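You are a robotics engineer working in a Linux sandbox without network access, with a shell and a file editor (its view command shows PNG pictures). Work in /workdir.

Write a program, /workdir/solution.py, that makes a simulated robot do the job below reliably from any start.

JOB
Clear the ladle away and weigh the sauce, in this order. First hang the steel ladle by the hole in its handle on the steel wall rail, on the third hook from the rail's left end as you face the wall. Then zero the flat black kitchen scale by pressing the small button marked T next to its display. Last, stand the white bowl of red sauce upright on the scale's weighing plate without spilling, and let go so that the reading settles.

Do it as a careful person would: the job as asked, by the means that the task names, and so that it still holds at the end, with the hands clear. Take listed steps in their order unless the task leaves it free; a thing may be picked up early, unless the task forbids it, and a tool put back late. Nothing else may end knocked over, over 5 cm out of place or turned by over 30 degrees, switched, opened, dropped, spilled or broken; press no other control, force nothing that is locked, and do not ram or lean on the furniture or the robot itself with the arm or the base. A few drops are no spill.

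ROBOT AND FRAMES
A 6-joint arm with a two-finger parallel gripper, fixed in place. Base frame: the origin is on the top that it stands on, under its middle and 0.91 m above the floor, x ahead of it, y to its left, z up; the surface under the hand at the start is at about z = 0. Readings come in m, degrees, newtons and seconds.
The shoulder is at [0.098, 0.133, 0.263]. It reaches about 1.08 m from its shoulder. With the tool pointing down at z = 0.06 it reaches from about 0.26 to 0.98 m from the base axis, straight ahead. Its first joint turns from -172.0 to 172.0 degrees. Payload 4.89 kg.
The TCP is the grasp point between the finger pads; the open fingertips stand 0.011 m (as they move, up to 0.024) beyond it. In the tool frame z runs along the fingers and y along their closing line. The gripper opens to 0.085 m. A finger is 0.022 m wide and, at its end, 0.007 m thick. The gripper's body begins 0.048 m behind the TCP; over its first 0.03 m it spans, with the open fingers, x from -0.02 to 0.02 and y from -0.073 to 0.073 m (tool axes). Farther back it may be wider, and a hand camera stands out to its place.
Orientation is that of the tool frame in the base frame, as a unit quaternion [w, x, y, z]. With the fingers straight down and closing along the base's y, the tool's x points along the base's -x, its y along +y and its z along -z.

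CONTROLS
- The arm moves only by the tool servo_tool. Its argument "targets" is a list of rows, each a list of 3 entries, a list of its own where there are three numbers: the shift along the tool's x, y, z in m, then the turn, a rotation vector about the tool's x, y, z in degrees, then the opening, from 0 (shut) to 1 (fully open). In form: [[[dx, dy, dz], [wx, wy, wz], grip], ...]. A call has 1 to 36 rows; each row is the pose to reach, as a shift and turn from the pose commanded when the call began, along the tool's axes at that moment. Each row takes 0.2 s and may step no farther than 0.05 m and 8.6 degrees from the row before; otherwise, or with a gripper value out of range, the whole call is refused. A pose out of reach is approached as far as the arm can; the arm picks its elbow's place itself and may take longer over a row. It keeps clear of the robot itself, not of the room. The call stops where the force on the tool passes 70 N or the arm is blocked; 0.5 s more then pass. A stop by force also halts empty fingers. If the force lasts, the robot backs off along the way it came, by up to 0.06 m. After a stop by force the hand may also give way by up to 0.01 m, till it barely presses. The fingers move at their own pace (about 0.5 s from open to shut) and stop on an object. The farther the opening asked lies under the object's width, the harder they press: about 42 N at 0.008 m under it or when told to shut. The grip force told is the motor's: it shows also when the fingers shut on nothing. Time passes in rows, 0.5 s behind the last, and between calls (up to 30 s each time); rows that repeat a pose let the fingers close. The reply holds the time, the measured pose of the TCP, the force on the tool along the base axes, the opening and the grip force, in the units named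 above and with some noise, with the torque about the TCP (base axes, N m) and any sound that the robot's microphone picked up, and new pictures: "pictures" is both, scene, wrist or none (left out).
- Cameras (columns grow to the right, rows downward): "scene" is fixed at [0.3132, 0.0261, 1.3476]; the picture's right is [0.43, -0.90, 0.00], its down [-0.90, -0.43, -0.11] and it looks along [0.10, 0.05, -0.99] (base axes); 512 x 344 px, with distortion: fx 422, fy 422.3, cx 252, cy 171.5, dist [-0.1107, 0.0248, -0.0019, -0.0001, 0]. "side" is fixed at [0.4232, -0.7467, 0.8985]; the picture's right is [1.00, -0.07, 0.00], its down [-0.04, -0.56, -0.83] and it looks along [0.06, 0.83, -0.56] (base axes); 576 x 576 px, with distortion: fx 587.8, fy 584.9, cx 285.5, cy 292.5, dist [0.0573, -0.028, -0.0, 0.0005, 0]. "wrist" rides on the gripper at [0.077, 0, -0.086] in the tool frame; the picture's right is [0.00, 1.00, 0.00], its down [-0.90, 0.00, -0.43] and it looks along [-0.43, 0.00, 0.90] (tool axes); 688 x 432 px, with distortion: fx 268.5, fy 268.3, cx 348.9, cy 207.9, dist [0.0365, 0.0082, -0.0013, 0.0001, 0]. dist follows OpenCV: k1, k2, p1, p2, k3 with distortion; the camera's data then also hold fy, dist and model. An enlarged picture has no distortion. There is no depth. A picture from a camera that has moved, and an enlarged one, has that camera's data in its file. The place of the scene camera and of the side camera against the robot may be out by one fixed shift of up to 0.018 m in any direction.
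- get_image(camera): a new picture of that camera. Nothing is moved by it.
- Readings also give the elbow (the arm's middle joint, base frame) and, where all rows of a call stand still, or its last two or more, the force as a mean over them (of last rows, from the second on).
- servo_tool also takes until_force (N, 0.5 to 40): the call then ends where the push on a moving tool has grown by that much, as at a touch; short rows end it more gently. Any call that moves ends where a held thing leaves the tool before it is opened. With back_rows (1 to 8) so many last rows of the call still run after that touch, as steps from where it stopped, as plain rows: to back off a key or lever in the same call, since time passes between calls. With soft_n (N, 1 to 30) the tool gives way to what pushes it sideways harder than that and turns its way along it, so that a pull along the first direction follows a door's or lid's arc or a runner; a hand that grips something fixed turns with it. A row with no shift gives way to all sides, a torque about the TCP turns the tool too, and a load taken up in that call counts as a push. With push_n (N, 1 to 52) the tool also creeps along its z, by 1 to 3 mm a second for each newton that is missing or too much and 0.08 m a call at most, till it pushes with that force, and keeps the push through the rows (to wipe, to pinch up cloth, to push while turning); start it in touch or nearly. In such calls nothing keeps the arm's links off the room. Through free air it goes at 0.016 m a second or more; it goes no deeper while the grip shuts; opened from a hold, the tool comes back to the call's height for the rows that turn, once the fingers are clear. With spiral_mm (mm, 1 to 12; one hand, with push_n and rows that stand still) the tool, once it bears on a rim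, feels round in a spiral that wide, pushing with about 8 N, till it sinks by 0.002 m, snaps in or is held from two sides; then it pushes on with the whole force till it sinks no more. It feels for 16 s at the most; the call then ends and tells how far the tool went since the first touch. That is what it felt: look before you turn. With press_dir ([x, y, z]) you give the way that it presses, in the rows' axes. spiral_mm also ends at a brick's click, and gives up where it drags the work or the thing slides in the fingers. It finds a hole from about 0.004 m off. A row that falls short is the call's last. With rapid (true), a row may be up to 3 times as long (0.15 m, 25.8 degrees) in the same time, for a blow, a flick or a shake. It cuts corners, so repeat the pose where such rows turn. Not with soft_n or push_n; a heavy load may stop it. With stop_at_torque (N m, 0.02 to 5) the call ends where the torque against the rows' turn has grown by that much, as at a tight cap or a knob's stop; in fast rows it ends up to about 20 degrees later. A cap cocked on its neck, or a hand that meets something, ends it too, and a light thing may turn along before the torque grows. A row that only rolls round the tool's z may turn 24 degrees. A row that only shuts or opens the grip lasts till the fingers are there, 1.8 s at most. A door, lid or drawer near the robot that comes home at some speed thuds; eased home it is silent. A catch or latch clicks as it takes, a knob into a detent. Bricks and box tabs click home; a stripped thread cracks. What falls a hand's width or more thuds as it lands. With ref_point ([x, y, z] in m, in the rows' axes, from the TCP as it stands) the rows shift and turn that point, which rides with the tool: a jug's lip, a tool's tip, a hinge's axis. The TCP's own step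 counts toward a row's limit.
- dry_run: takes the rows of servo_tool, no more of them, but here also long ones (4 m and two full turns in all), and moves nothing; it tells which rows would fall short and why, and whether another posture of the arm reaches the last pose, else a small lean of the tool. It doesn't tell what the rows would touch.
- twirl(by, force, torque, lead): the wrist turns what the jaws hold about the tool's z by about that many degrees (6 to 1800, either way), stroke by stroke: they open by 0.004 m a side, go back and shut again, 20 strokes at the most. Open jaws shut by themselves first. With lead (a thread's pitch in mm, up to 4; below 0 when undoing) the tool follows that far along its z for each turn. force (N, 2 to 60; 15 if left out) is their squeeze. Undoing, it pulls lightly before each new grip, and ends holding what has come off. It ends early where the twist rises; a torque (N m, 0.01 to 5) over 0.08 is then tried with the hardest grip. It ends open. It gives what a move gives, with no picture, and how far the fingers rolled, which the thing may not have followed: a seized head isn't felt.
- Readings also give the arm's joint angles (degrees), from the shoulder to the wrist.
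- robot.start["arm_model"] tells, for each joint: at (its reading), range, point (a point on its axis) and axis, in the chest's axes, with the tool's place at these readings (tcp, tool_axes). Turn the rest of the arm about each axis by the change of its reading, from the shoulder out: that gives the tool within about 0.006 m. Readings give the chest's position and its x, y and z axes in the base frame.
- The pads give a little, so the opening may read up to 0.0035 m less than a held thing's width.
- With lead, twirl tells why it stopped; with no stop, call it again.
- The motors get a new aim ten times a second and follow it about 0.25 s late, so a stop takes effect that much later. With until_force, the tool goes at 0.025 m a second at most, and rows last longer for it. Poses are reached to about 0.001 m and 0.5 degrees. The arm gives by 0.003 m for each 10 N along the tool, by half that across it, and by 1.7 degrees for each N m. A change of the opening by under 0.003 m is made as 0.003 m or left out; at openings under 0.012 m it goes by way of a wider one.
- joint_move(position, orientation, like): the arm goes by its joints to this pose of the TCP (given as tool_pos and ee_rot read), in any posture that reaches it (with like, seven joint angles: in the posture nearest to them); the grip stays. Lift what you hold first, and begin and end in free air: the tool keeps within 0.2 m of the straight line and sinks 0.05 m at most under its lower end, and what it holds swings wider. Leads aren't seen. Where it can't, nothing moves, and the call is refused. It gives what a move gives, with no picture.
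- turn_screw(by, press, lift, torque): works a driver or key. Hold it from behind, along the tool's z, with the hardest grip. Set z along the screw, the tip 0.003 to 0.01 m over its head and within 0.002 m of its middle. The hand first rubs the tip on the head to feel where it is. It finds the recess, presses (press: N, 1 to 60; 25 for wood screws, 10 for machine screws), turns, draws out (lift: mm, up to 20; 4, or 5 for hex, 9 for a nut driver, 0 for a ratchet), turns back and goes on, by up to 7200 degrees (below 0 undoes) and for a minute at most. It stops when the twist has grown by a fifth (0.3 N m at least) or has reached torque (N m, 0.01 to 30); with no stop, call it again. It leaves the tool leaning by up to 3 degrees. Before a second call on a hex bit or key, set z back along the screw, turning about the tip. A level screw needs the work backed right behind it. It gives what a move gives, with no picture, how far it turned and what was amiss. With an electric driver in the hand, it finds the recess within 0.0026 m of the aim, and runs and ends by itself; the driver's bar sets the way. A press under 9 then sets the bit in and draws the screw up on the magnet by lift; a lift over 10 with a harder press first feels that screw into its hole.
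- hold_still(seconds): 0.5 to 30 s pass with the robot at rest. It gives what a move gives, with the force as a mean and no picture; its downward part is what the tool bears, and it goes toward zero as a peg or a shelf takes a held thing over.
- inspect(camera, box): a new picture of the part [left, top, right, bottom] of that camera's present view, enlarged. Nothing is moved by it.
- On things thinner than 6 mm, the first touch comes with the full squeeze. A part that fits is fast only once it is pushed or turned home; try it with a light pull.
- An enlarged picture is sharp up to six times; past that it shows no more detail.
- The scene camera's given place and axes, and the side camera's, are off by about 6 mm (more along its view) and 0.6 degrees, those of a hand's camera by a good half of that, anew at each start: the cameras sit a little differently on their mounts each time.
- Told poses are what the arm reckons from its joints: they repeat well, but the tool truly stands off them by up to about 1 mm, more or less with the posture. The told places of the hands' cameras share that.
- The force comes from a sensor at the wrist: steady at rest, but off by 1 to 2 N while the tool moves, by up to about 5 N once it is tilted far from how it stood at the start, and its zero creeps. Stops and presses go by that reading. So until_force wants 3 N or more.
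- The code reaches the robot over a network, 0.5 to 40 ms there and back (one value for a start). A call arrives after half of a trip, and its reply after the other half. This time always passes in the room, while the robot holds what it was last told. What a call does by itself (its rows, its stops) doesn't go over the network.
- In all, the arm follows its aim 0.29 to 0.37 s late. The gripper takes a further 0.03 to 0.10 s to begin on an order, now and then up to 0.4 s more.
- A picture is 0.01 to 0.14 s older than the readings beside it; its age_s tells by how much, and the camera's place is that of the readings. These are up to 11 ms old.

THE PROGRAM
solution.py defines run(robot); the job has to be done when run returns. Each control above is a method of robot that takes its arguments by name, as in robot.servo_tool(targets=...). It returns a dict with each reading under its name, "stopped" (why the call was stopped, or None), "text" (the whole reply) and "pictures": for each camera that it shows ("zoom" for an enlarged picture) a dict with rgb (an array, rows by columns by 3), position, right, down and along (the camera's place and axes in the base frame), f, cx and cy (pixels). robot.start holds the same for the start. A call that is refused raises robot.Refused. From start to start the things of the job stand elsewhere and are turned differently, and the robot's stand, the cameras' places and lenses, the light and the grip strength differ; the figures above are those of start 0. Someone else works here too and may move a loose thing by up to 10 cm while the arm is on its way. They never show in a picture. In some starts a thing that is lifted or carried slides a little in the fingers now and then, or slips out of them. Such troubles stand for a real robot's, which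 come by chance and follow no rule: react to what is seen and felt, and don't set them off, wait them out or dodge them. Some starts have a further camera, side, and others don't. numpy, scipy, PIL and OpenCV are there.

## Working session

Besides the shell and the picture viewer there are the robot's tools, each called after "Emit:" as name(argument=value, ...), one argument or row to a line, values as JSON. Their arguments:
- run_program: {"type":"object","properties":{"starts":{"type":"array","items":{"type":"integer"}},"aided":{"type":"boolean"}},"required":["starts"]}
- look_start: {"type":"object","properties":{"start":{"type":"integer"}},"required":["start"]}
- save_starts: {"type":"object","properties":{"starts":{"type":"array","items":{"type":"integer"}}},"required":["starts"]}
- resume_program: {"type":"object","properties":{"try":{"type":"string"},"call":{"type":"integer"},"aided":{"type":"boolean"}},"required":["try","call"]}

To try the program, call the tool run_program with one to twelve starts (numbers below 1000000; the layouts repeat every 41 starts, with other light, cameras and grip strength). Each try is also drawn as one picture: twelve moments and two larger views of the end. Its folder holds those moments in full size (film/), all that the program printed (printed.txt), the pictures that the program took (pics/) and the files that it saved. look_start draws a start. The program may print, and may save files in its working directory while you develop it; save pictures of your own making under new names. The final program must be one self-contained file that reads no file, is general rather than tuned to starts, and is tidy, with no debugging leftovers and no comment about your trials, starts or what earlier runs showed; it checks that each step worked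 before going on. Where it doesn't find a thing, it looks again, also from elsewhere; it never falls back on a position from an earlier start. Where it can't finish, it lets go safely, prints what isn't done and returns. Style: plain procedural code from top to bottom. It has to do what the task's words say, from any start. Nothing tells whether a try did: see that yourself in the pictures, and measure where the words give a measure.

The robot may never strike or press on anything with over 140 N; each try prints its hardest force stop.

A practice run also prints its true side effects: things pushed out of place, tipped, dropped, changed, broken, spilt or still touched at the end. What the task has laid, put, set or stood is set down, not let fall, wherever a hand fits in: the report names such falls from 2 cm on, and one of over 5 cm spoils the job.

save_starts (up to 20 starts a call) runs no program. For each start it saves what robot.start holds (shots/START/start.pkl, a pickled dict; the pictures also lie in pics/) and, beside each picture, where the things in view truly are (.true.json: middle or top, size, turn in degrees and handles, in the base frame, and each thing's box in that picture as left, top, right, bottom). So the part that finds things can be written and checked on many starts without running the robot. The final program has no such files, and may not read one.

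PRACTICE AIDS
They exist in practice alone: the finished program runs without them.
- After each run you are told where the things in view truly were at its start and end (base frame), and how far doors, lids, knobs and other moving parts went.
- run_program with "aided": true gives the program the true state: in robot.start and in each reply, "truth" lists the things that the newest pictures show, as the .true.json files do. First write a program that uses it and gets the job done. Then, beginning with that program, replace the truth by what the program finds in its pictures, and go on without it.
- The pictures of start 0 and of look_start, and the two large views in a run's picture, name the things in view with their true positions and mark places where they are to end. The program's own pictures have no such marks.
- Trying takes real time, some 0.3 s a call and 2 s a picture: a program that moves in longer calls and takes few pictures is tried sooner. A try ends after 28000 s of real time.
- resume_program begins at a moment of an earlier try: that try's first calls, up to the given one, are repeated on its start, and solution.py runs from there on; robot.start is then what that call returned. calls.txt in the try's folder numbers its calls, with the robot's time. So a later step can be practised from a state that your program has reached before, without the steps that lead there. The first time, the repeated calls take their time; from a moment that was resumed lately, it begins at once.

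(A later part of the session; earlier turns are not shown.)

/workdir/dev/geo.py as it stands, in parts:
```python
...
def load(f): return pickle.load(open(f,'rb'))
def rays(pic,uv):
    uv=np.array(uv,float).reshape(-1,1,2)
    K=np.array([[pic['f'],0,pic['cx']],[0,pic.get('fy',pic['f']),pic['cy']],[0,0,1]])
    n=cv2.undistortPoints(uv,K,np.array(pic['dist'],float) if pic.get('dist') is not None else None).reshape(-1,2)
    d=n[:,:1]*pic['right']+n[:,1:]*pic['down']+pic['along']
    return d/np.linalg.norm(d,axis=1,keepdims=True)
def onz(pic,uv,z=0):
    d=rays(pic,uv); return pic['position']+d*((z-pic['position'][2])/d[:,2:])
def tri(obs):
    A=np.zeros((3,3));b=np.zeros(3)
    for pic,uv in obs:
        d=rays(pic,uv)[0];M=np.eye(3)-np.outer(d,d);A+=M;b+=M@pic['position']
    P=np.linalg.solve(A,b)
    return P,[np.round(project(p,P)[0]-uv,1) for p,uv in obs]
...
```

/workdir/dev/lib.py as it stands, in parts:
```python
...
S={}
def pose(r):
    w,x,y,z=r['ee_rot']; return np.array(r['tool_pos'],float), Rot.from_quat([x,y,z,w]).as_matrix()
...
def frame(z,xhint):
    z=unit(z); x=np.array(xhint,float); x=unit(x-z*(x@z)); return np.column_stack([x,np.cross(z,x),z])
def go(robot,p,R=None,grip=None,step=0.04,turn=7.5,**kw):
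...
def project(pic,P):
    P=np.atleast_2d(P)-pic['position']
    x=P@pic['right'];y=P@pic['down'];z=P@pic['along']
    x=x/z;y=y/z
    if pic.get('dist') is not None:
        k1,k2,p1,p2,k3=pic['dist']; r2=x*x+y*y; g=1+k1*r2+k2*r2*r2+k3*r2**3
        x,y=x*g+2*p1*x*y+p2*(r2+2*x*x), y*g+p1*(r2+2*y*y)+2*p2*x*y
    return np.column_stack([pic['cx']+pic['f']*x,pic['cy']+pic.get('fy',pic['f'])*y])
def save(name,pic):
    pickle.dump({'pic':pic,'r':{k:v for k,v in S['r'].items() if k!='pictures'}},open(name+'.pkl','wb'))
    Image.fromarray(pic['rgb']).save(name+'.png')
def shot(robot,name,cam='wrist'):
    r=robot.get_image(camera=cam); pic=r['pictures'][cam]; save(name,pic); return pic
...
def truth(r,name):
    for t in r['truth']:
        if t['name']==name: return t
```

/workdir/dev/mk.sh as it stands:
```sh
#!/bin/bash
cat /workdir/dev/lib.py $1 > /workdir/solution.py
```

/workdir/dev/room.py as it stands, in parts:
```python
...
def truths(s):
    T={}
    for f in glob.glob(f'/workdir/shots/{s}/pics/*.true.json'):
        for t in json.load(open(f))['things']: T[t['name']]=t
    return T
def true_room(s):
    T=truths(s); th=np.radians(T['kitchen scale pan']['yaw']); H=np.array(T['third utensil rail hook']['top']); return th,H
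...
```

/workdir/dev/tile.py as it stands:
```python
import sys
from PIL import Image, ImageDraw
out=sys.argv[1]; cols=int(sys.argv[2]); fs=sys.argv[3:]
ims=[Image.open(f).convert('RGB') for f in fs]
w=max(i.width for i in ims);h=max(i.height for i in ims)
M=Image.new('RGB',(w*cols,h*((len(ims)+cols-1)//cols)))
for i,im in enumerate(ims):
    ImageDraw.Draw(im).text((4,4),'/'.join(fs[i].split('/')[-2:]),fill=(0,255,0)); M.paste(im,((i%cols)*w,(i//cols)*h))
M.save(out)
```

View /workdir/dev/a.png

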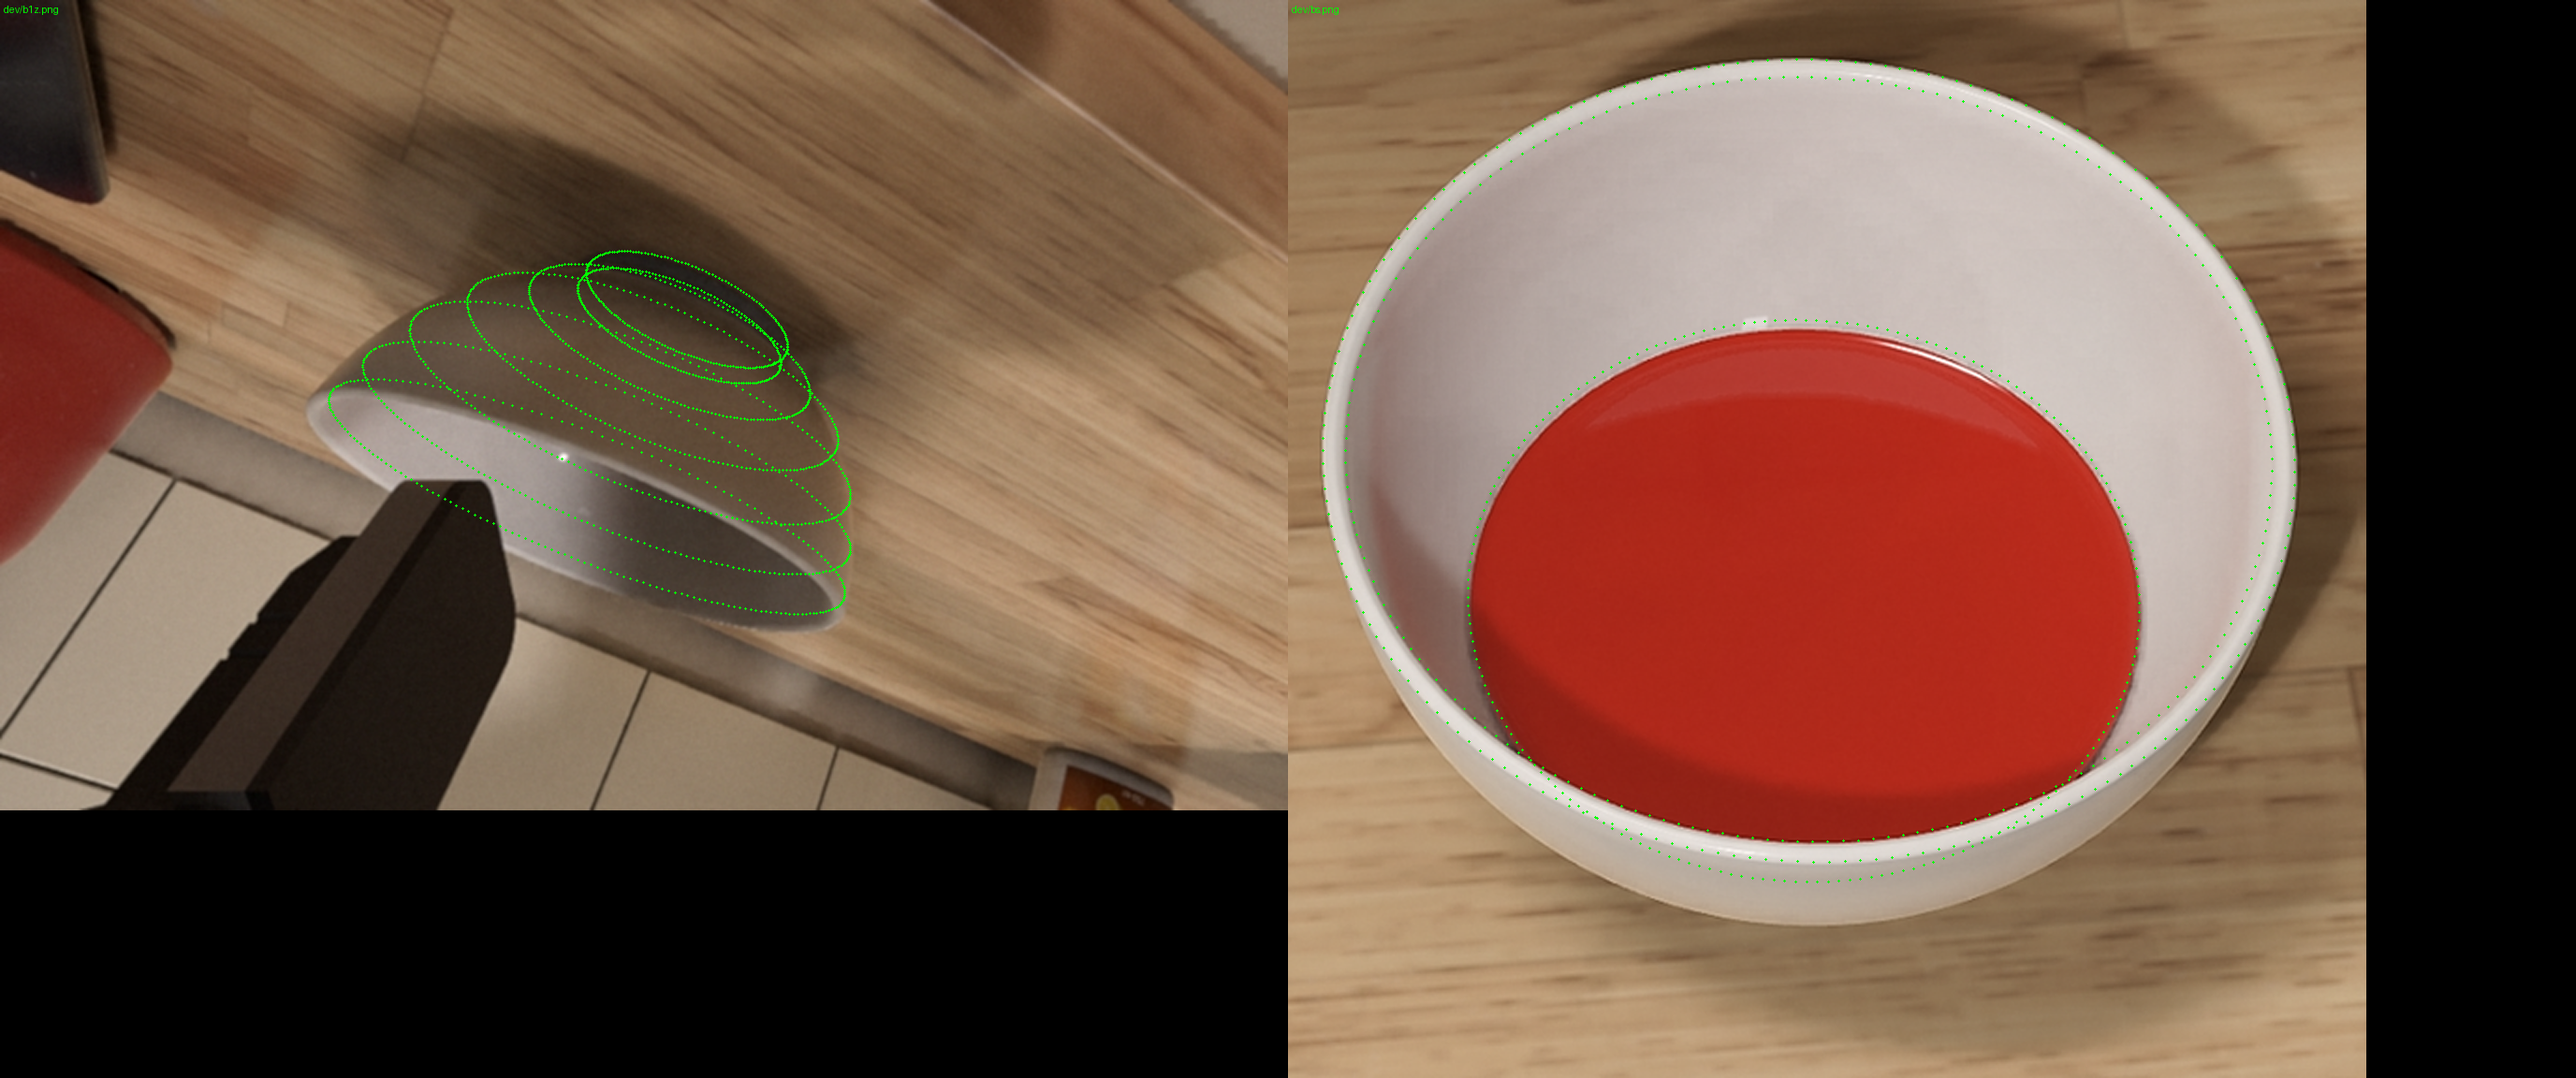

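```bash
cd /workdir; tail -3 runs/010_start9/calls.txt; cat > dev/e7.py <<'E'
def run(robot):
    S['r']=robot.hold_still(seconds=0.5); S['grip']=1
    B=np.array([0.569,-0.102,0]); P=np.array([0.813,-0.082,0.018]); U=np.array([0,0,1.])
    def bw(tag=''):
        r=robot.get_image(camera='side'); L=truth(r,'small bowl'); p,R=pose(S['r'])
        print(tag,L and (L['centre'],L['yaw'],L['tilt'],'in tool',np.round((np.array(L['centre'])-p)@R*1000)))
    go(robot,[0.55,-0.25,0.2],frame([0,0,-1],[0,1,0]))
    n=np.array([0,-1.,0]); t=np.radians(17); R=frame(-U*np.cos(t)-n*np.sin(t),[-1,0,0])
    g=B+n*0.0725+U*0.065
    go(robot,g-0.08*R[:,2],R,grip=0.4); bw(); shot(robot,'b0')
    go(robot,g,R,step=0.005,until_force=5); bw(); shot(robot,'b1')
    r=go(robot,g,R,grip=0); S['r']=r=robot.hold_still(seconds=0.6); print(r['text']); bw(); shot(robot,'b2')
    go(robot,g+U*0.045,R,step=0.008); S['r']=r=robot.hold_still(seconds=0.6); print(r['text']); bw(); shot(robot,'b3')
    g2=g-B+P
    go(robot,g2+U*0.027,R,step=0.015); bw(); shot(robot,'b4')
    r=go(robot,g2-U*0.008,R,step=0.002,until_force=5); bw(); S['r']=r=robot.hold_still(seconds=0.6); print(r['text'])
    p,_=pose(r)
    go(robot,p,R,grip=0.15); bw()
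    go(robot,p,R,grip=0.4); bw()
    r=go(robot,p-0.1*R[:,2],R,step=0.015); bw(); print(r.keys())
    go(robot,P+[0,-0.15,0.2],frame([0,0,-1],[0,1,0]),grip=1); shot(robot,'b5')
E
dev/mk.sh dev/e7.py
```

```text
90 90.1 s servo_tool
91 90.1 s get_image
92 90.3 s inspect
```

Emit:
resume_program(
  try="010_start9",
  call=92,
  aided=true,
)

```text
start 9: the program ran to its end; ended at 129 s after 30 calls; force stops 0; side effects: none; picture: runs/011_start9/film.png
truly, at the start (base frame, m): sauce ladle middle [0.426, 0.146, 0.03], turned -139.0 degrees; third utensil rail hook top [0.4, 0.289, 0.515], turned 0.0 degrees; kitchen scale tare button middle [0.868, -0.186, 0.019], slid to -0.0 (shut 0.0, open 0.002); small bowl middle [0.571, -0.067, 0.034], turned 166.0 degrees; kitchen scale pan top [0.813, -0.082, 0.018], turned 0.0 degrees; left wall cupboard door middle [0.65, 0.027, 0.969], turned to 0.0 degrees (shut 0.0, open 108.0)
truly, at the end (base frame, m): sauce ladle middle [0.409, 0.295, 0.42], turned 140.0 degrees; third utensil rail hook top [0.4, 0.289, 0.515], turned 0.0 degrees; kitchen scale tare button middle [0.868, -0.186, 0.019], slid to -0.0 (shut 0.0, open 0.002); small bowl middle [0.813, -0.08, 0.052], turned -164.0 degrees; kitchen scale pan top [0.813, -0.082, 0.018], turned 0.0 degrees; kitchen scale middle [0.813, -0.1, 0.009], turned 0.0 degrees; blender speed dial middle [0.8, 0.115, 0.085], turned to 0.0 degrees (shut 0.0, open 120.0); stand mixer beater middle [1.11, -0.002, 0.131], turned to 0.0 degrees (shut 0.0, open 180.0); mixer bowl middle [1.128, -0.002, 0.116], turned 0.0 degrees; kitchen unit cupboard drawer middle [0.937, -0.025, -0.132], slid to 0.0 (shut 0.0, open 0.475); stand mixer head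 middle [1.11, 0.079, 0.286], turned to 0.0 degrees (shut 0.0, open 50.0); blender jug middle [0.825, 0.208, 0.253], turned 0.0 degrees; blender drive middle [0.8, 0.208, 0.147], turned to -0.0 degrees (shut 0.0, open 180.0)
truly, parts that move: kitchen scale tare button slides from 0 (shut) to 2 (open) mm: -0 at the start, -0 to 1.6 on the way, -0 at the end; left wall cupboard door turns from 0 (shut) to 108 (open) degrees: 0 at the start, 0 to 0 on the way, 0 at the end; top kitchen unit drawer slides from 0 (shut) to 475 (open) mm: 0 at the start, 0 to 0 on the way, 0 at the end; blender speed dial turns from 0 (shut) to 120 (open) degrees: 0 at the start, 0 to 0 on the way, 0 at the end; blender drive turns from 0 (shut) to 180 (open) degrees: -0 at the start, -0 to -0 on the way, -0 at the end; stand mixer beater turns from 0 (shut) to 180 (open) degrees: 0 at the start, 0 to 0 on the way, 0 at the end; kitchen unit cupboard drawer slides from 0 (shut) to 475 (open) mm: 0 at the start, 0 to 0 on the way, 0 at the end; stand mixer head turns from 0 (shut) to 50 (open) degrees: 0 at the start, 0 to 0 on the way, 0 at the end
os: [0.5688, -0.1746, 0.11]
ee_rot: [0.002, 0.004, 0.989, 0.148]
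force: [0.4, -0.1, -4.0]
mean force: [0.4, -0.09, -4.03]
wrist_torque: [-0.34, 0.06, 0.0]
width: 0.0119
gripper_force: 37.2
joint angles: [-39.6, 25.3, 0.0, 111.7, 126.4, 76.7, -40.3]
elbow: [0.2051, -0.1101, 0.6469]
chest position: [0.0001, -0.0001, 0.2629]
chest axes: [[1.0, 0.0, -0.0001], [0.0, 1.0, 0.0], [0.0001, 0.0, 1.0]]
 ([0.569, -0.1, 0.077], -167.0, 2, 'in tool', array([ 1., 62., 53.]))
go [ 0.813  -0.1545  0.11  ] err mm [-0.5  0.2 -0.4] deg 0.36 q [-26.5, 50.0, 0.0, 67.5, 110.2, 74.8, -27.5] F [0.2, -0.2, -4.1] w 0.0116 stop None
 ([0.813, -0.08, 0.076], -165.0, 2, 'in tool', array([-0., 61., 54.]))
go [ 0.813  -0.1545  0.075 ] err mm [-0.2  0.4  9.9] deg 0.44 q [-26.5, 52.2, 0.0, 67.3, 111.4, 74.6, -27.8] F [0.1, 0.1, -2.8] w 0.0116 stop stopped in row 16: the force on the tool changed by as much as was asked; the commanded pose now lies on the row's line, as far along as the tool got
 ([0.812, -0.08, 0.053], -164.0, 1, 'in tool', array([ 0., 61., 53.]))
time: 119.8
tool_pos: [0.813, -0.1542, 0.0852]
ee_rot: [-0.003, -0.002, 0.989, 0.15]
force: [-0.4, 0.2, -3.3]
mean force: [-0.35, 0.2, -3.17]
wrist_torque: [-0.24, -0.02, 0.01]
width: 0.0116
gripper_force: 36.4
joint angles: [-26.5, 52.2, 0.0, 67.3, 111.3, 74.7, -27.8]
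elbow: [0.364, -0.1439, 0.524]
chest position: [0.0001, -0.0001, 0.2629]
chest axes: [[1.0, 0.0, -0.0001], [0.0, 1.0, 0.0], [0.0001, 0.0, 1.0]]
go [ 0.813  -0.1542  0.0852] err mm [ 0.2 -0.2  0. ] deg 0.56 q [-26.4, 51.9, 0.0, 67.8, 112.3, 75.1, -27.1] F [-0.1, 0.2, 0.0] w 0.0128 stop None
 ([0.813, -0.08, 0.052], -164.0, 0, 'in tool', array([ 1., 62., 53.]))
go [ 0.813  -0.1542  0.0852] err mm [ 0.2 -0.3 -0.2] deg 0.26 q [-26.5, 52.0, 0.0, 67.8, 112.1, 74.7, -27.8] F [-0.3, -0.2, -0.2] w 0.0339 stop None
 ([0.813, -0.08, 0.052], -164.0, 0, 'in tool', array([ 0., 62., 53.]))
go [ 0.813  -0.1834  0.1808] err mm [-0.2  0.5  0.3] deg 0.26 q [-28.4, 47.2, 0.0, 61.4, 100.4, 75.0, -29.7] F [-0.1, 0.0, -0.3] w 0.0339 stop None
 ([0.813, -0.08, 0.052], -164.0, 0, 'in tool', array([ -0.,  61., 154.]))
dict_keys(['stopped', 'text', 'time', 'tool_pos', 'ee_rot', 'force', 'wrist_torque', 'width', 'gripper_force', 'joint angles', 'elbow', "joints allow a turn about the tool's z of", 'chest position', 'chest axes', 'truth', 'pictures'])
go [ 0.813 -0.232  0.218] err mm [-0.3 -0.4 -0.5] deg 0.47 q [-27.0, 44.9, 0.0, 60.5, 105.0, 89.7, 63.0] F [0.3, -0.1, -0.1] w 0.0853 stop None
```

```bash
cd /workdir; d=runs/011_start9; cat $d/printed.txt | grep -v "^chest\|^elbow\|^joint\|^ee_rot\|^time"| cut -c1-200;  python dev/tile.py dev/a.png 2 $d/b0.png $d/b1.png $d/b2.png $d/b3.png $d/b4.png $d/b5.png
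```

```text
go [ 0.55 -0.25  0.2 ] err mm [ 0.8 -0.4  0.5] deg 0.14 q [-41.1, 15.9, 0.0, 109.8, 125.6, 90.1, 49.0] F [0.2, -0.7, -0.6] w 0.0853 stop None
go [ 0.569  -0.1979  0.1415] err mm [ 0.1  0.3 -0.1] deg 0.39 q [-41.4, 23.3, 0.0, 108.5, 120.5, 77.0, -42.6] F [0.3, -0.5, 0.4] w 0.0339 stop None
 ([0.569, -0.102, 0.034], -168.0, 0, 'in tool', array([  1.,  60., 131.]))
go [ 0.569  -0.1745  0.065 ] err mm [-1.   0.   0.2] deg 0.37 q [-39.4, 30.4, 0.0, 112.6, 131.8, 77.3, -40.5] F [0.7, -0.5, 0.4] w 0.0339 stop None
 ([0.569, -0.102, 0.034], -168.0, 0, 'in tool', array([-1., 60., 51.]))
go [ 0.569  -0.1745  0.065 ] err mm [0.1 0.5 0.3] deg 0.53 q [-39.4, 30.5, 0.0, 112.5, 131.8, 77.0, -41.1] F [0.0, -0.6, 0.3] w 0.0119 stop None
tool_pos: [0.5691, -0.174, 0.0653]
force: [-0.1, -0.5, 0.5]
mean force: [-0.01, -0.68, 0.52]
wrist_torque: [0.0, 0.22, 0.06]
width: 0.0119
gripper_force: 36.9
 ([0.569, -0.1, 0.034], -167.0, 0, 'in tool', array([-1., 61., 52.]))
go [ 0.569  -0.1745  0.11  ] err mm [-0.1 -0.2  0. ] deg 0.51 q [-39.6, 25.4, 0.0, 111.7, 126.3, 76.7, -40.4] F [0.5, 0.0, -4.0] w 0.0119 stop None
tool_pos: [0.5688, -0.1746, 0.11]
force: [0.4, -0.1, -4.0]
mean force: [0.4, -0.09, -4.03]
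wrist_torque: [-0.34, 0.06, 0.0]
width: 0.0119
gripper_force: 37.2
 ([0.569, -0.1, 0.077], -167.0, 2, 'in tool', array([ 1., 62., 53.]))
go [ 0.813  -0.1545  0.11  ] err mm [-0.5  0.2 -0.4] deg 0.36 q [-26.5, 50.0, 0.0, 67.5, 110.2, 74.8, -27.5] F [0.2, -0.2, -4.1] w 0.0116 stop None
 ([0.813, -0.08, 0.076], -165.0, 2, 'in tool', array([-0., 61., 54.]))
go [ 0.813  -0.1545  0.075 ] err mm [-0.2  0.4  9.9] deg 0.44 q [-26.5, 52.2, 0.0, 67.3, 111.4, 74.6, -27.8] F [0.1, 0.1, -2.8] w 0.0116 stop stopped in row 16: the force on the tool changed by as muc
 ([0.812, -0.08, 0.053], -164.0, 1, 'in tool', array([ 0., 61., 53.]))
tool_pos: [0.813, -0.1542, 0.0852]
force: [-0.4, 0.2, -3.3]
mean force: [-0.35, 0.2, -3.17]
wrist_torque: [-0.24, -0.02, 0.01]
width: 0.0116
gripper_force: 36.4
go [ 0.813  -0.1542  0.0852] err mm [ 0.2 -0.2  0. ] deg 0.56 q [-26.4, 51.9, 0.0, 67.8, 112.3, 75.1, -27.1] F [-0.1, 0.2, 0.0] w 0.0128 stop None
 ([0.813, -0.08, 0.052], -164.0, 0, 'in tool', array([ 1., 62., 53.]))
go [ 0.813  -0.1542  0.0852] err mm [ 0.2 -0.3 -0.2] deg 0.26 q [-26.5, 52.0, 0.0, 67.8, 112.1, 74.7, -27.8] F [-0.3, -0.2, -0.2] w 0.0339 stop None
 ([0.813, -0.08, 0.052], -164.0, 0, 'in tool', array([ 0., 62., 53.]))
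go [ 0.813  -0.1834  0.1808] err mm [-0.2  0.5  0.3] deg 0.26 q [-28.4, 47.2, 0.0, 61.4, 100.4, 75.0, -29.7] F [-0.1, 0.0, -0.3] w 0.0339 stop None
 ([0.813, -0.08, 0.052], -164.0, 0, 'in tool', array([ -0.,  61., 154.]))
dict_keys(['stopped', 'text', 'time', 'tool_pos', 'ee_rot', 'force', 'wrist_torque', 'width', 'gripper_force', 'joint angles', 'elbow', "joints allow a turn about the tool's z of", 'chest position', '
go [ 0.813 -0.232  0.218] err mm [-0.3 -0.4 -0.5] deg 0.47 q [-27.0, 44.9, 0.0, 60.5, 105.0, 89.7, 63.0] F [0.3, -0.1, -0.1] w 0.0853 stop None
```

View /workdir/dev/a.png

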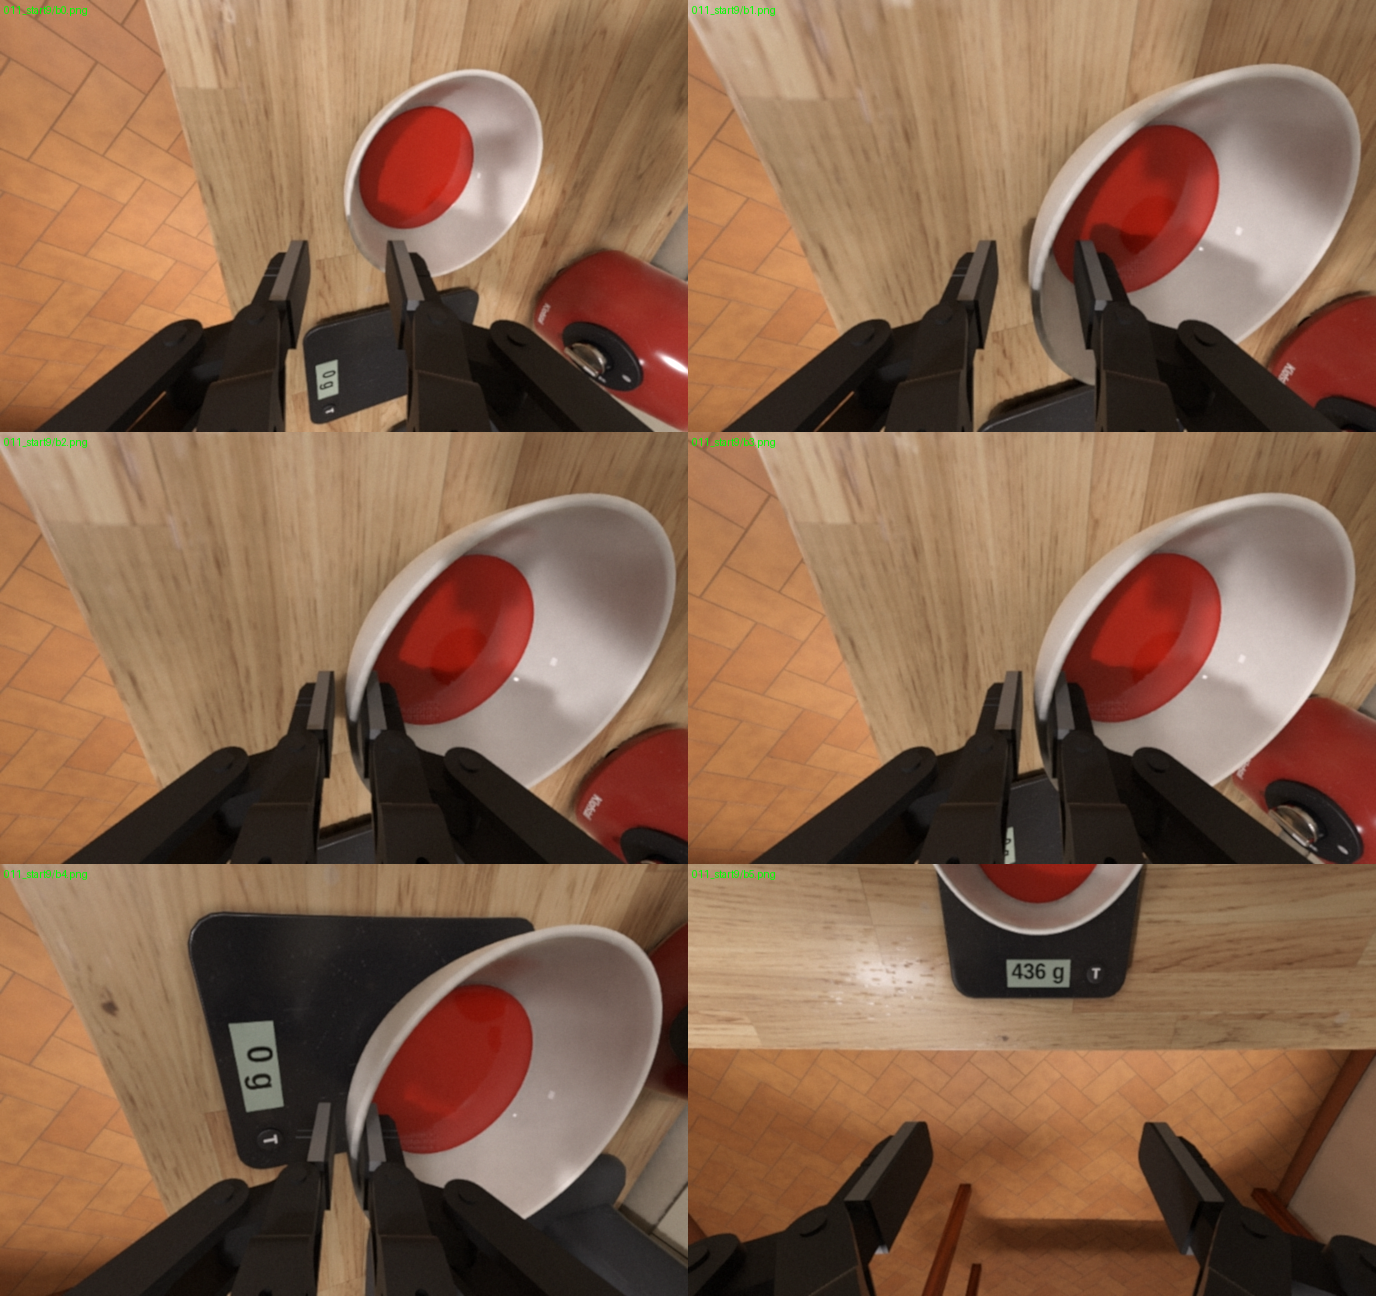

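```bash
cd /workdir; python dev/tile.py dev/a.png 3 shots/33/pics/000_scene.png shots/33/pics/000_wrist.png $(ls shots/33/pics/000_side.png shots/2/pics/000_side.png shots/27/pics/000_side.png shots/0/pics/000_side.png 2>/dev/null); python - <<'E'
import sys; sys.path.insert(0,'dev')
from room import *
names={}
for s in range(41):
    th,H=true_room(s); c,sn=np.cos(th),np.sin(th); M=np.array([[c,-sn,0],[sn,c,0],[0,0,1]]); O=H*[1,1,0]
    d=load(f'shots/{s}/start.pkl')
    print(s,round(np.degrees(th)),'base',np.round(-O@M,3)[:2],'tcp',np.round((d['tool_pos']-O)@M,2),'q',np.round(d['joint angles']).astype(int),'scene',np.round((d['pictures']['scene']['position']-O)@M,2),list(d['pictures']))
    for k,t in truths(s).items():
        names.setdefault(k,[]).append((np.array(t.get('centre',t.get('top')))-O)@M)
for k,v in names.items(): print(k,len(v),np.min(v,0),np.max(v,0))
E
```

```text
0 0 base [-0.4   -0.289] tcp [-0.02 -0.24  0.68] q [-16 -14   0  66  51  90 -16] scene [-0.09 -0.26  1.35] ['scene', 'wrist', 'side']
1 0 base [-0.4   -0.289] tcp [-0.1  -0.04  0.66] q [ 23 -14   0  69  55  90  23] scene [ 0.1  -0.64  1.29] ['scene', 'wrist', 'side']
2 0 base [-0.4   -0.239] tcp [-0.03 -0.36  0.65] q [-45 -17   0  73  56  90 -45] scene [-0.05 -0.3   1.3 ] ['scene', 'wrist', 'side']
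3 0 base [-0.4   -0.289] tcp [-0.04 -0.14  0.61] q [  3 -19   0  81  62  90   3] scene [ 0.03 -0.54  1.26] ['scene', 'wrist', 'side']
4 0 base [-0.4   -0.289] tcp [-0.04 -0.58  0.59] q [-62  -9   0  77  68  90 -62] scene [ 0.1  -0.65  1.22] ['scene', 'wrist', 'side']
5 0 base [-0.35  -0.339] tcp [ 0.1  -0.37  0.53] q [-25 -15   0  90  75  90 -25] scene [-0.13 -0.21  1.31] ['scene', 'wrist', 'side']
6 0 base [-0.4   -0.339] tcp [ 0.07 -0.43  0.59] q [-31 -10   0  78  68  90 -31] scene [-0.17 -0.23  1.3 ] ['scene', 'wrist', 'side']
7 0 base [-0.4   -0.289] tcp [-0.07 -0.49  0.58] q [-59 -20   0  85  65  90 -59] scene [-0.01 -0.37  1.32] ['scene', 'wrist', 'side']
8 0 base [-0.4   -0.289] tcp [-0.04 -0.14  0.61] q [  3 -19   0  80  62  90   3] scene [ 0.05 -0.62  1.27] ['scene', 'wrist', 'side']
9 0 base [-0.4   -0.289] tcp [-0.01 -0.28  0.61] q [-22 -20   0  82  62  90 -22] scene [-0.08 -0.48  1.3 ] ['scene', 'wrist', 'side']
10 0 base [-0.4   -0.339] tcp [-0.12 -0.07  0.64] q [ 28 -15   0  73  58  90  28] scene [ 0.04 -0.54  1.27] ['scene', 'wrist', 'side']
11 0 base [-0.4   -0.339] tcp [-0.04 -0.2   0.68] q [  1 -14   0  66  52  90   1] scene [ 0.04 -0.64  1.22] ['scene', 'wrist', 'side']
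12 0 base [-0.4   -0.389] tcp [-0.01 -0.4   0.62] q [-26 -19   0  78  59  90 -26] scene [-0.31 -0.08  1.31] ['scene', 'wrist', 'side']
13 0 base [-0.4   -0.289] tcp [-0.02 -0.35  0.65] q [-34 -17   0  72  56  90 -34] scene [ 0.06 -0.42  1.32] ['scene', 'wrist', 'side']
14 0 base [-0.4   -0.289] tcp [-0.04 -0.43  0.67] q [-49 -15   0  68  53  90 -49] scene [-0.16 -0.21  1.28] ['scene', 'wrist', 'side']
15 0 base [-0.4   -0.289] tcp [ 0.07 -0.41  0.61] q [-34  -6   0  72  66  90 -34] scene [-0.06 -0.26  1.34] ['scene', 'wrist', 'side']
16 0 base [-0.4   -0.389] tcp [ 0.07 -0.4   0.59] q [-21 -10   0  78  68  90 -21] scene [-0.04 -0.27  1.32] ['scene', 'wrist', 'side']
17 0 base [-0.4   -0.339] tcp [-0.01 -0.34  0.67] q [-24 -16   0  68  53  90 -24] scene [ 0.04 -0.49  1.31] ['scene', 'wrist', 'side']
18 0 base [-0.4   -0.339] tcp [-0.01 -0.31  0.7 ] q [-18 -12   0  60  48  90 -18] scene [-0.04 -0.26  1.33] ['scene', 'wrist', 'side']
19 0 base [-0.4   -0.289] tcp [-0.05 -0.56  0.66] q [-63  -8   0  64  57  90 -63] scene [ 0.08 -0.45  1.28] ['scene', 'wrist', 'side']
20 0 base [-0.4   -0.339] tcp [-0.06 -0.16  0.62] q [  9 -18   0  78  60  90   9] scene [ 0.09 -0.54  1.26] ['scene', 'wrist', 'side']
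21 0 base [-0.4   -0.289] tcp [ 0.05 -0.45  0.62] q [-41  -7   0  70  63  90 -42] scene [-0.25 -0.09  1.24] ['scene', 'wrist', 'side']
22 0 base [-0.4   -0.289] tcp [-0.01 -0.28  0.62] q [-23 -20   0  80  60  90 -23] scene [ 0.09 -0.48  1.31] ['scene', 'wrist', 'side']
23 0 base [-0.35  -0.339] tcp [ 0.04 -0.38  0.66] q [-31 -16   0  71  54  90 -31] scene [ 0.03 -0.48  1.32] ['scene', 'wrist', 'side']
24 0 base [-0.4   -0.339] tcp [-0.01 -0.59  0.58] q [-56 -10   0  79  68  90 -56] scene [-0.01 -0.32  1.29] ['scene', 'wrist', 'side']
25 0 base [-0.35  -0.289] tcp [ 0.22 -0.4   0.53] q [-27   3   0  74  77  90 -27] scene [ 0.06 -0.6   1.27] ['scene', 'wrist', 'side']
26 0 base [-0.35  -0.289] tcp [-0.02 -0.08  0.58] q [ 15 -20   0  85  65  90  15] scene [-0.01 -0.53  1.26] ['scene', 'wrist', 'side']
27 -45 base [-0.35  -0.339] tcp [ 0.08 -0.54  0.63] q [-95  -2   0  64  62  90 -95] scene [-0.06 -0.42  1.31] ['scene', 'wrist', 'side']
28 0 base [-0.35  -0.289] tcp [-0.05 -0.54  0.69] q [-70 -12   0  62  51  90 -70] scene [-0.02 -0.47  1.3 ] ['scene', 'wrist', 'side']
29 0 base [-0.4   -0.289] tcp [-0.02 -0.34  0.62] q [-34 -19   0  78  59  90 -34] scene [ 0.06 -0.38  1.34] ['scene', 'wrist', 'side']
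30 0 base [-0.4   -0.339] tcp [-0.13 -0.06  0.65] q [ 30 -14   0  70  56  90  30] scene [-0.04 -0.66  1.26] ['scene', 'wrist', 'side']
31 0 base [-0.35  -0.339] tcp [-0.01 -0.13  0.53] q [ 14 -21   0  94  73  90  14] scene [-0.31 -0.86  0.94] ['scene', 'wrist', 'side']
32 -45 base [-0.35  -0.439] tcp [ 0.03 -0.49  0.64] q [-83 -14   0  73  59  90 -83] scene [-0.19 -0.16  1.28] ['scene', 'wrist', 'side']
33 -45 base [-0.4   -0.289] tcp [-0.17 -0.3   0.53] q [165 -69   0  93  24  90 165] scene [ 0.04 -1.    0.91] ['scene', 'wrist', 'side']
34 0 base [-0.35  -0.339] tcp [-0.03 -0.12  0.58] q [ 17 -20   0  85  65  90  17] scene [ 0.03 -0.54  1.3 ] ['scene', 'wrist', 'side']
35 0 base [-0.4   -0.339] tcp [-0.04 -0.2   0.59] q [  1 -21   0  86  65  90   1] scene [ 0.04 -0.61  1.24] ['scene', 'wrist', 'side']
36 0 base [-0.4   -0.289] tcp [-0.02 -0.19  0.64] q [ -6 -18   0  75  58  90  -6] scene [ 0.07 -0.51  1.3 ] ['scene', 'wrist', 'side']
37 0 base [-0.4   -0.339] tcp [-0.11 -0.08  0.59] q [ 25 -19   0  85  66  90  25] scene [-0.03 -0.57  1.29] ['scene', 'wrist', 'side']
38 -45 base [-0.35  -0.439] tcp [-0.12 -0.13  0.61] q [-13 -20   0  81  61  90 -14] scene [-0.06 -0.44  1.27] ['scene', 'wrist', 'side']
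39 0 base [-0.4   -0.289] tcp [-0.05 -0.44  0.69] q [-52 -12   0  61  49  90 -52] scene [-0.   -0.3   1.34] ['scene', 'wrist', 'side']
40 0 base [-0.4   -0.289] tcp [-0.01 -0.48  0.58] q [-51 -14   0  81  67  90 -51] scene [-0.2  -0.33  1.28] ['scene', 'wrist', 'side']
sauce ladle 41 [-0.149 -0.378  0.03 ] [ 0.245 -0.021  0.03 ]
third utensil rail hook 41 [0.    0.    0.515] [0.    0.    0.515]
kitchen scale tare button 41 [ 0.306 -0.555  0.019] [ 0.534  -0.3974  0.019 ]
small bowl 41 [-0.096 -0.498  0.034] [ 0.263 -0.323  0.034]
kitchen scale pan 41 [ 0.251 -0.451  0.018] [ 0.479  -0.2934  0.018 ]
left wall cupboard door 15 [ 0.25  -0.262  0.969] [ 0.25  -0.262  0.969]
blender lid 2 [ 0.4   -0.081  0.362] [ 0.4   -0.081  0.362]
spray bottle trigger 1 [-0.289 -0.051  0.225] [-0.289 -0.051  0.225]
```

View /workdir/dev/a.png

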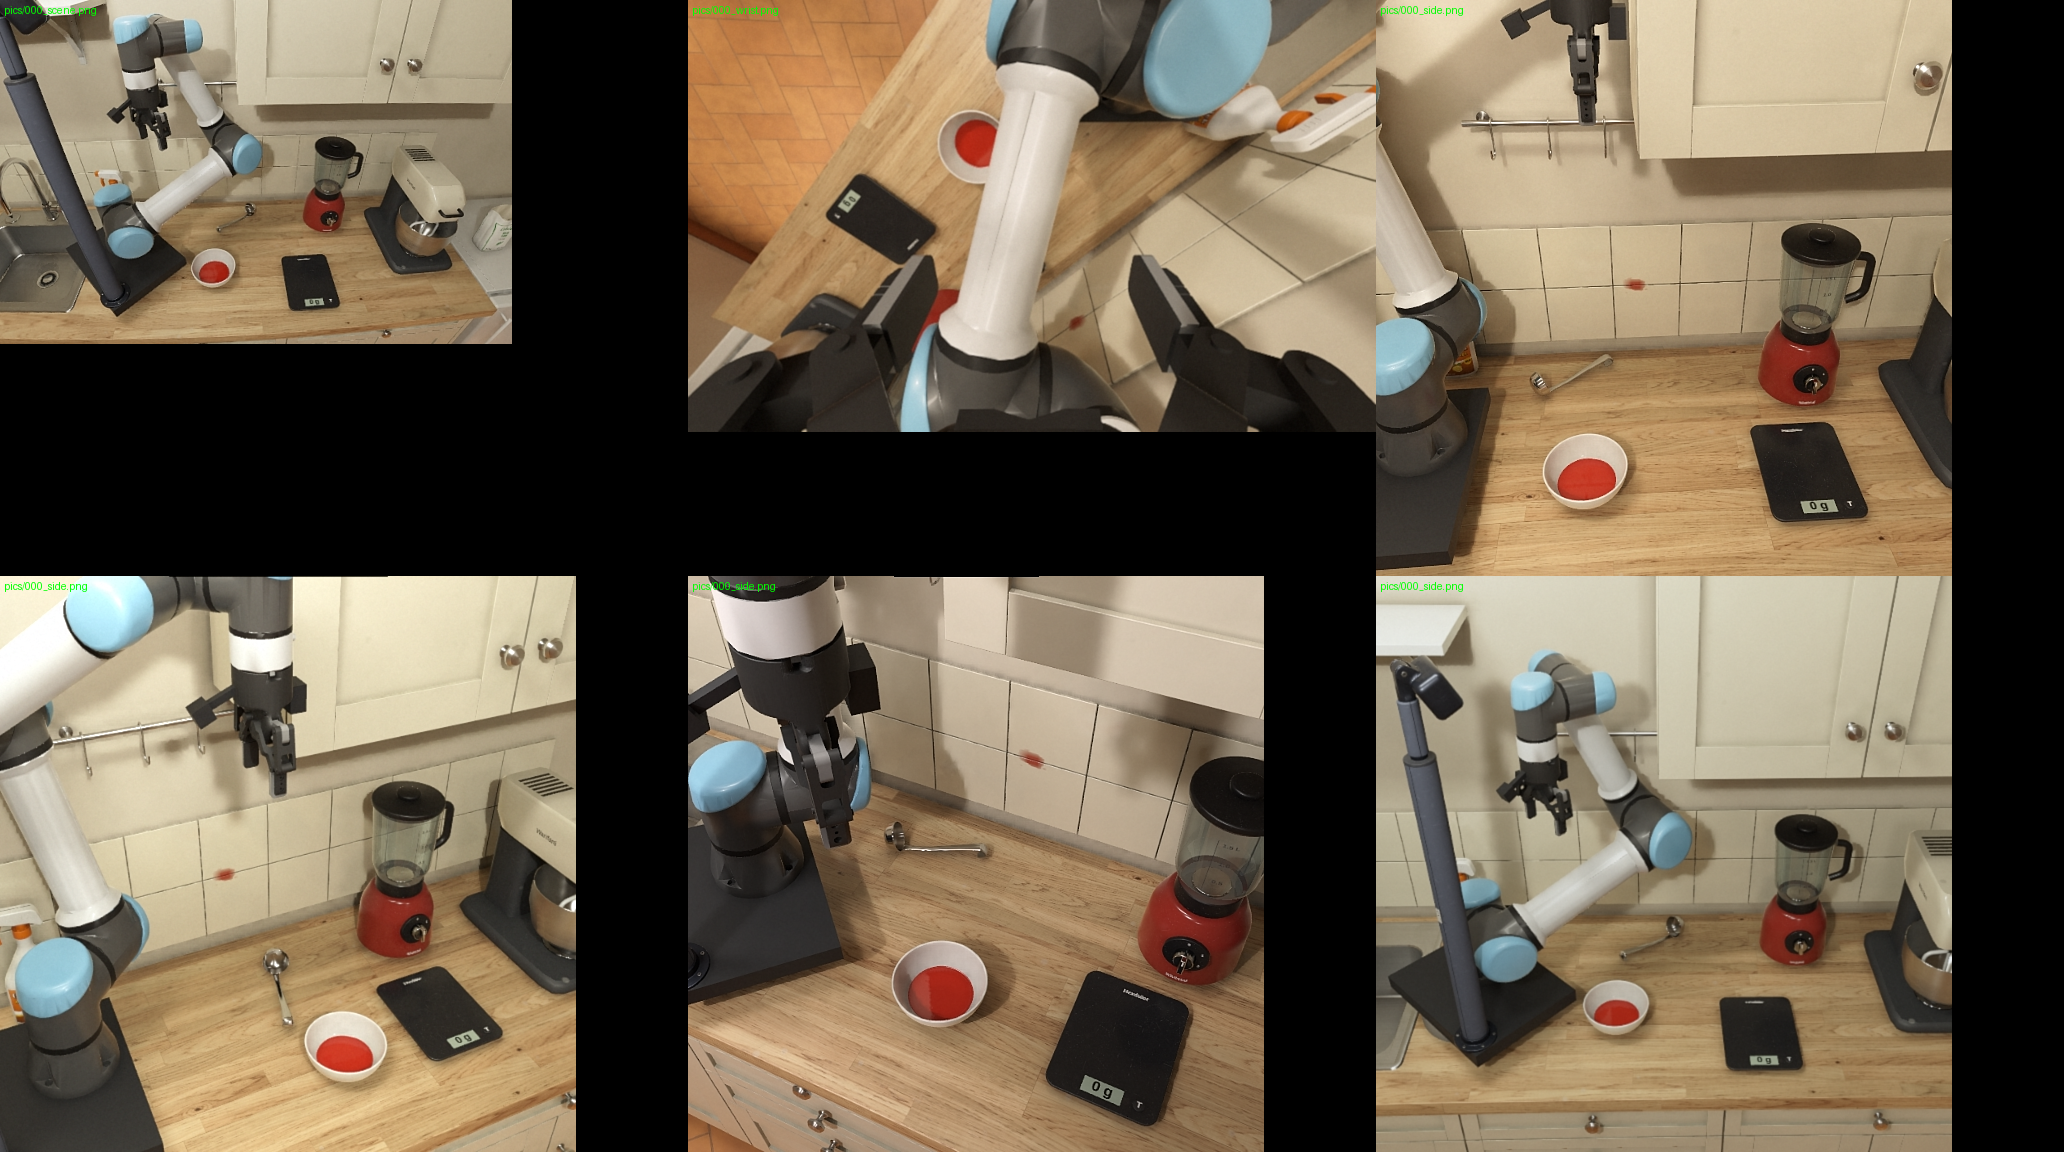

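```bash
cd /workdir; cat > dev/t2.py <<'E'
from room import *
import kin
def toroom(s):
    th,H=true_room(s); c,sn=np.cos(th),np.sin(th); M=np.array([[c,-sn,0],[sn,c,0],[0,0,1]]); return M,H*[1,1,0]
d=load('shots/33/start.pkl'); sd,sc=d['pictures']['side'],d['pictures']['scene']; M,O=toroom(33)
print(sd['position'],sc['position'])
for n,uv in dict(front=(1482-1376,1057-576),right=(1575-1376,993-576),left=(1391-1376,972-576),pole=(1474-1376,1040-576)).items():
    print(n,onz(sd,uv,0.03))
print('pole top',tri([(sd,(1420-1376,760-576)),(sc,(20,80))]))
P,_=tri([(sd,(1420-1376,760-576)),(sc,(20,80))])
for uv in [(1468-1376,618-576),(1446-1376,655-576),(1446-1376,643-576)]:
    r=rays(sd,uv)[0]@M; p=(sd['position']-O)@M
    for y in (0.061,-0.14,-0.19): print(uv,p+r*(y-p[1])/r[1])
ims=[]
for s,cam,box in ((33,'wrist',(440,0,688,200)),(33,'scene',(60,150,184,250)),(2,'side',(0,250,186,400)),(0,'side',(0,280,186,430))):
    im=load(f'shots/{s}/start.pkl')['pictures'][cam]['rgb'][box[1]:box[3],box[0]:box[2]]
    ims.append(cv2.resize(im,(496,400),interpolation=cv2.INTER_CUBIC))
Image.fromarray(np.vstack([np.hstack(ims[:2]),np.hstack(ims[2:])])).save('dev/a.png')
E
python dev/t2.py
```

```text
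[-0.6328 -1.242   1.3489] [-0.1941 -0.8174  0.9134]
front [[-0.0951 -0.1784  0.03  ]]
right [[ 0.1701 -0.1751  0.03  ]]
left [[-0.0928  0.2008  0.03  ]]
pole [[-0.0793 -0.1257  0.03  ]]
pole top (array([-0.0883, -0.1635,  0.7475]), [array([ 1. , -2.3]), array([-0.9,  2. ])])
(92, 42) [-0.359   0.061   0.8044]
(92, 42) [-0.3122 -0.14    0.8697]
(92, 42) [-0.3006 -0.19    0.886 ]
(70, 79) [-0.4192  0.061   0.7233]
(70, 79) [-0.3652 -0.14    0.7983]
(70, 79) [-0.3517 -0.19    0.817 ]
(70, 67) [-0.4147  0.061   0.7501]
(70, 67) [-0.3612 -0.14    0.8219]
(70, 67) [-0.3479 -0.19    0.8398]
```

View /workdir/dev/a.png

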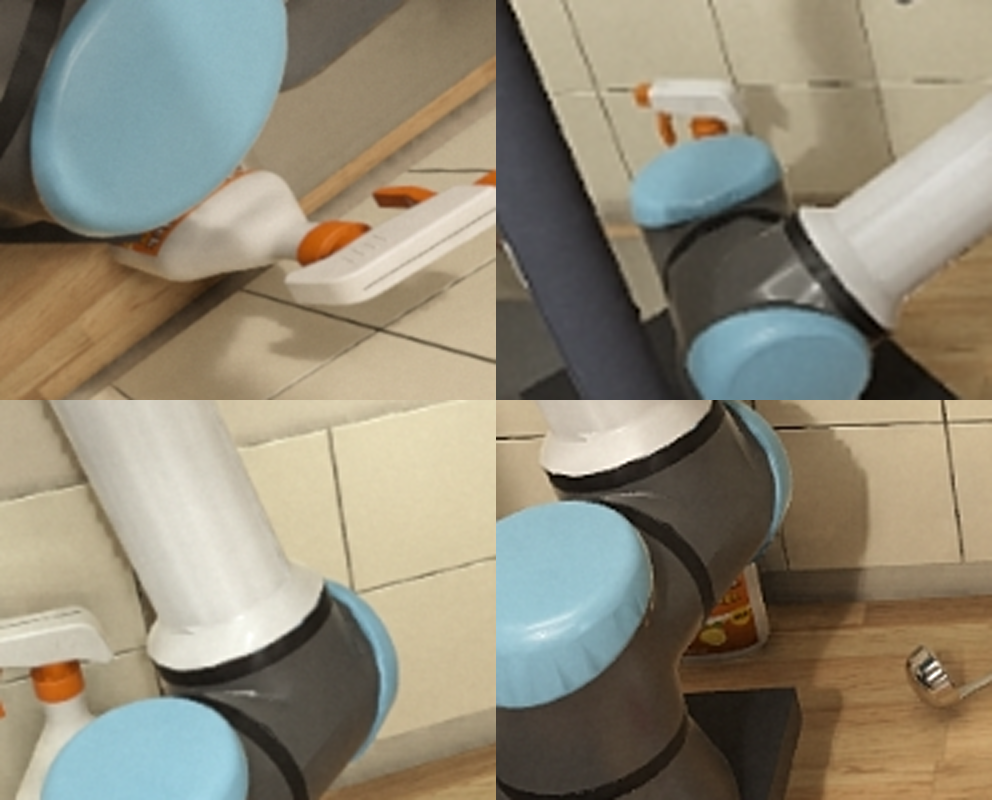

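```bash
cd /workdir; cat > dev/t3.py <<'E'
from room import *
def toroom(s):
    th,H=true_room(s); c,sn=np.cos(th),np.sin(th); M=np.array([[c,-sn,0],[sn,c,0],[0,0,1]]); return M,H*[1,1,0]
d=load('shots/33/start.pkl'); w,sc=d['pictures']['wrist'],d['pictures']['scene']; M,O=toroom(33)
P,e=tri([(w,(440+335/2,243/2)),(sc,(60+(710-496)/4,150+128/4))]); print('collar',(P-O)@M,e)
P2,e=tri([(w,(440+335/2,290/2)),(sc,(60+(742-496)/4,150+92/4))]); print('back top',(P2-O)@M,e)
d=load('shots/2/start.pkl'); M,O=toroom(2); sd=d['pictures']['side']
print((onz(sd,(58/2.667,250+(685-400)/2.667),P[2])-O)@M)
for s in range(41):
    for k,t in truths(s).items():
        if 'spray' in k: print(s,t)
ims=[]
for s in range(41):
    d=load(f'shots/{s}/start.pkl'); M,O=toroom(s); pic=d['pictures']['side']
    u,v=project(pic,O+M@[-0.33,-0.03,0.2])[0].astype(int)
    im=np.pad(pic['rgb'],((200,200),(200,200),(0,0)))[v+200-70:v+200+70,u+200-70:u+200+70].copy()
    if im.shape[:2]!=(140,140): im=np.zeros((140,140,3),np.uint8)
    cv2.putText(im,str(s),(2,14),0,0.5,(0,255,0)); ims.append(im)
ims+=[ims[0]*0]*4
Image.fromarray(np.vstack([np.hstack(ims[i:i+9]) for i in range(0,45,9)])).save('dev/a.png')
E
python dev/t3.py
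```

```text
collar [-0.4432 -0.0467  0.2081] [array([-3. ,  2.1]), array([-1. , -0.1])]
back top [-0.405  -0.0471  0.2498] [array([-6.4,  4.5]), array([-2.1, -0.1])]
[[-0.3742 -0.0061  0.2081]]
37 {'name': 'spray bottle trigger', 'centre': [0.111, 0.288, 0.225], 'handles': [[0.104, 0.288, 0.22]], 'moves': 'turns', 'axis': [0.0, -1.0, 0.0], 'pivot': [0.115, 0.288, 0.248], 'now': -0.0, 'shut_open': [0.0, 20.0], 'box': [53, 218, 60, 223]}
```

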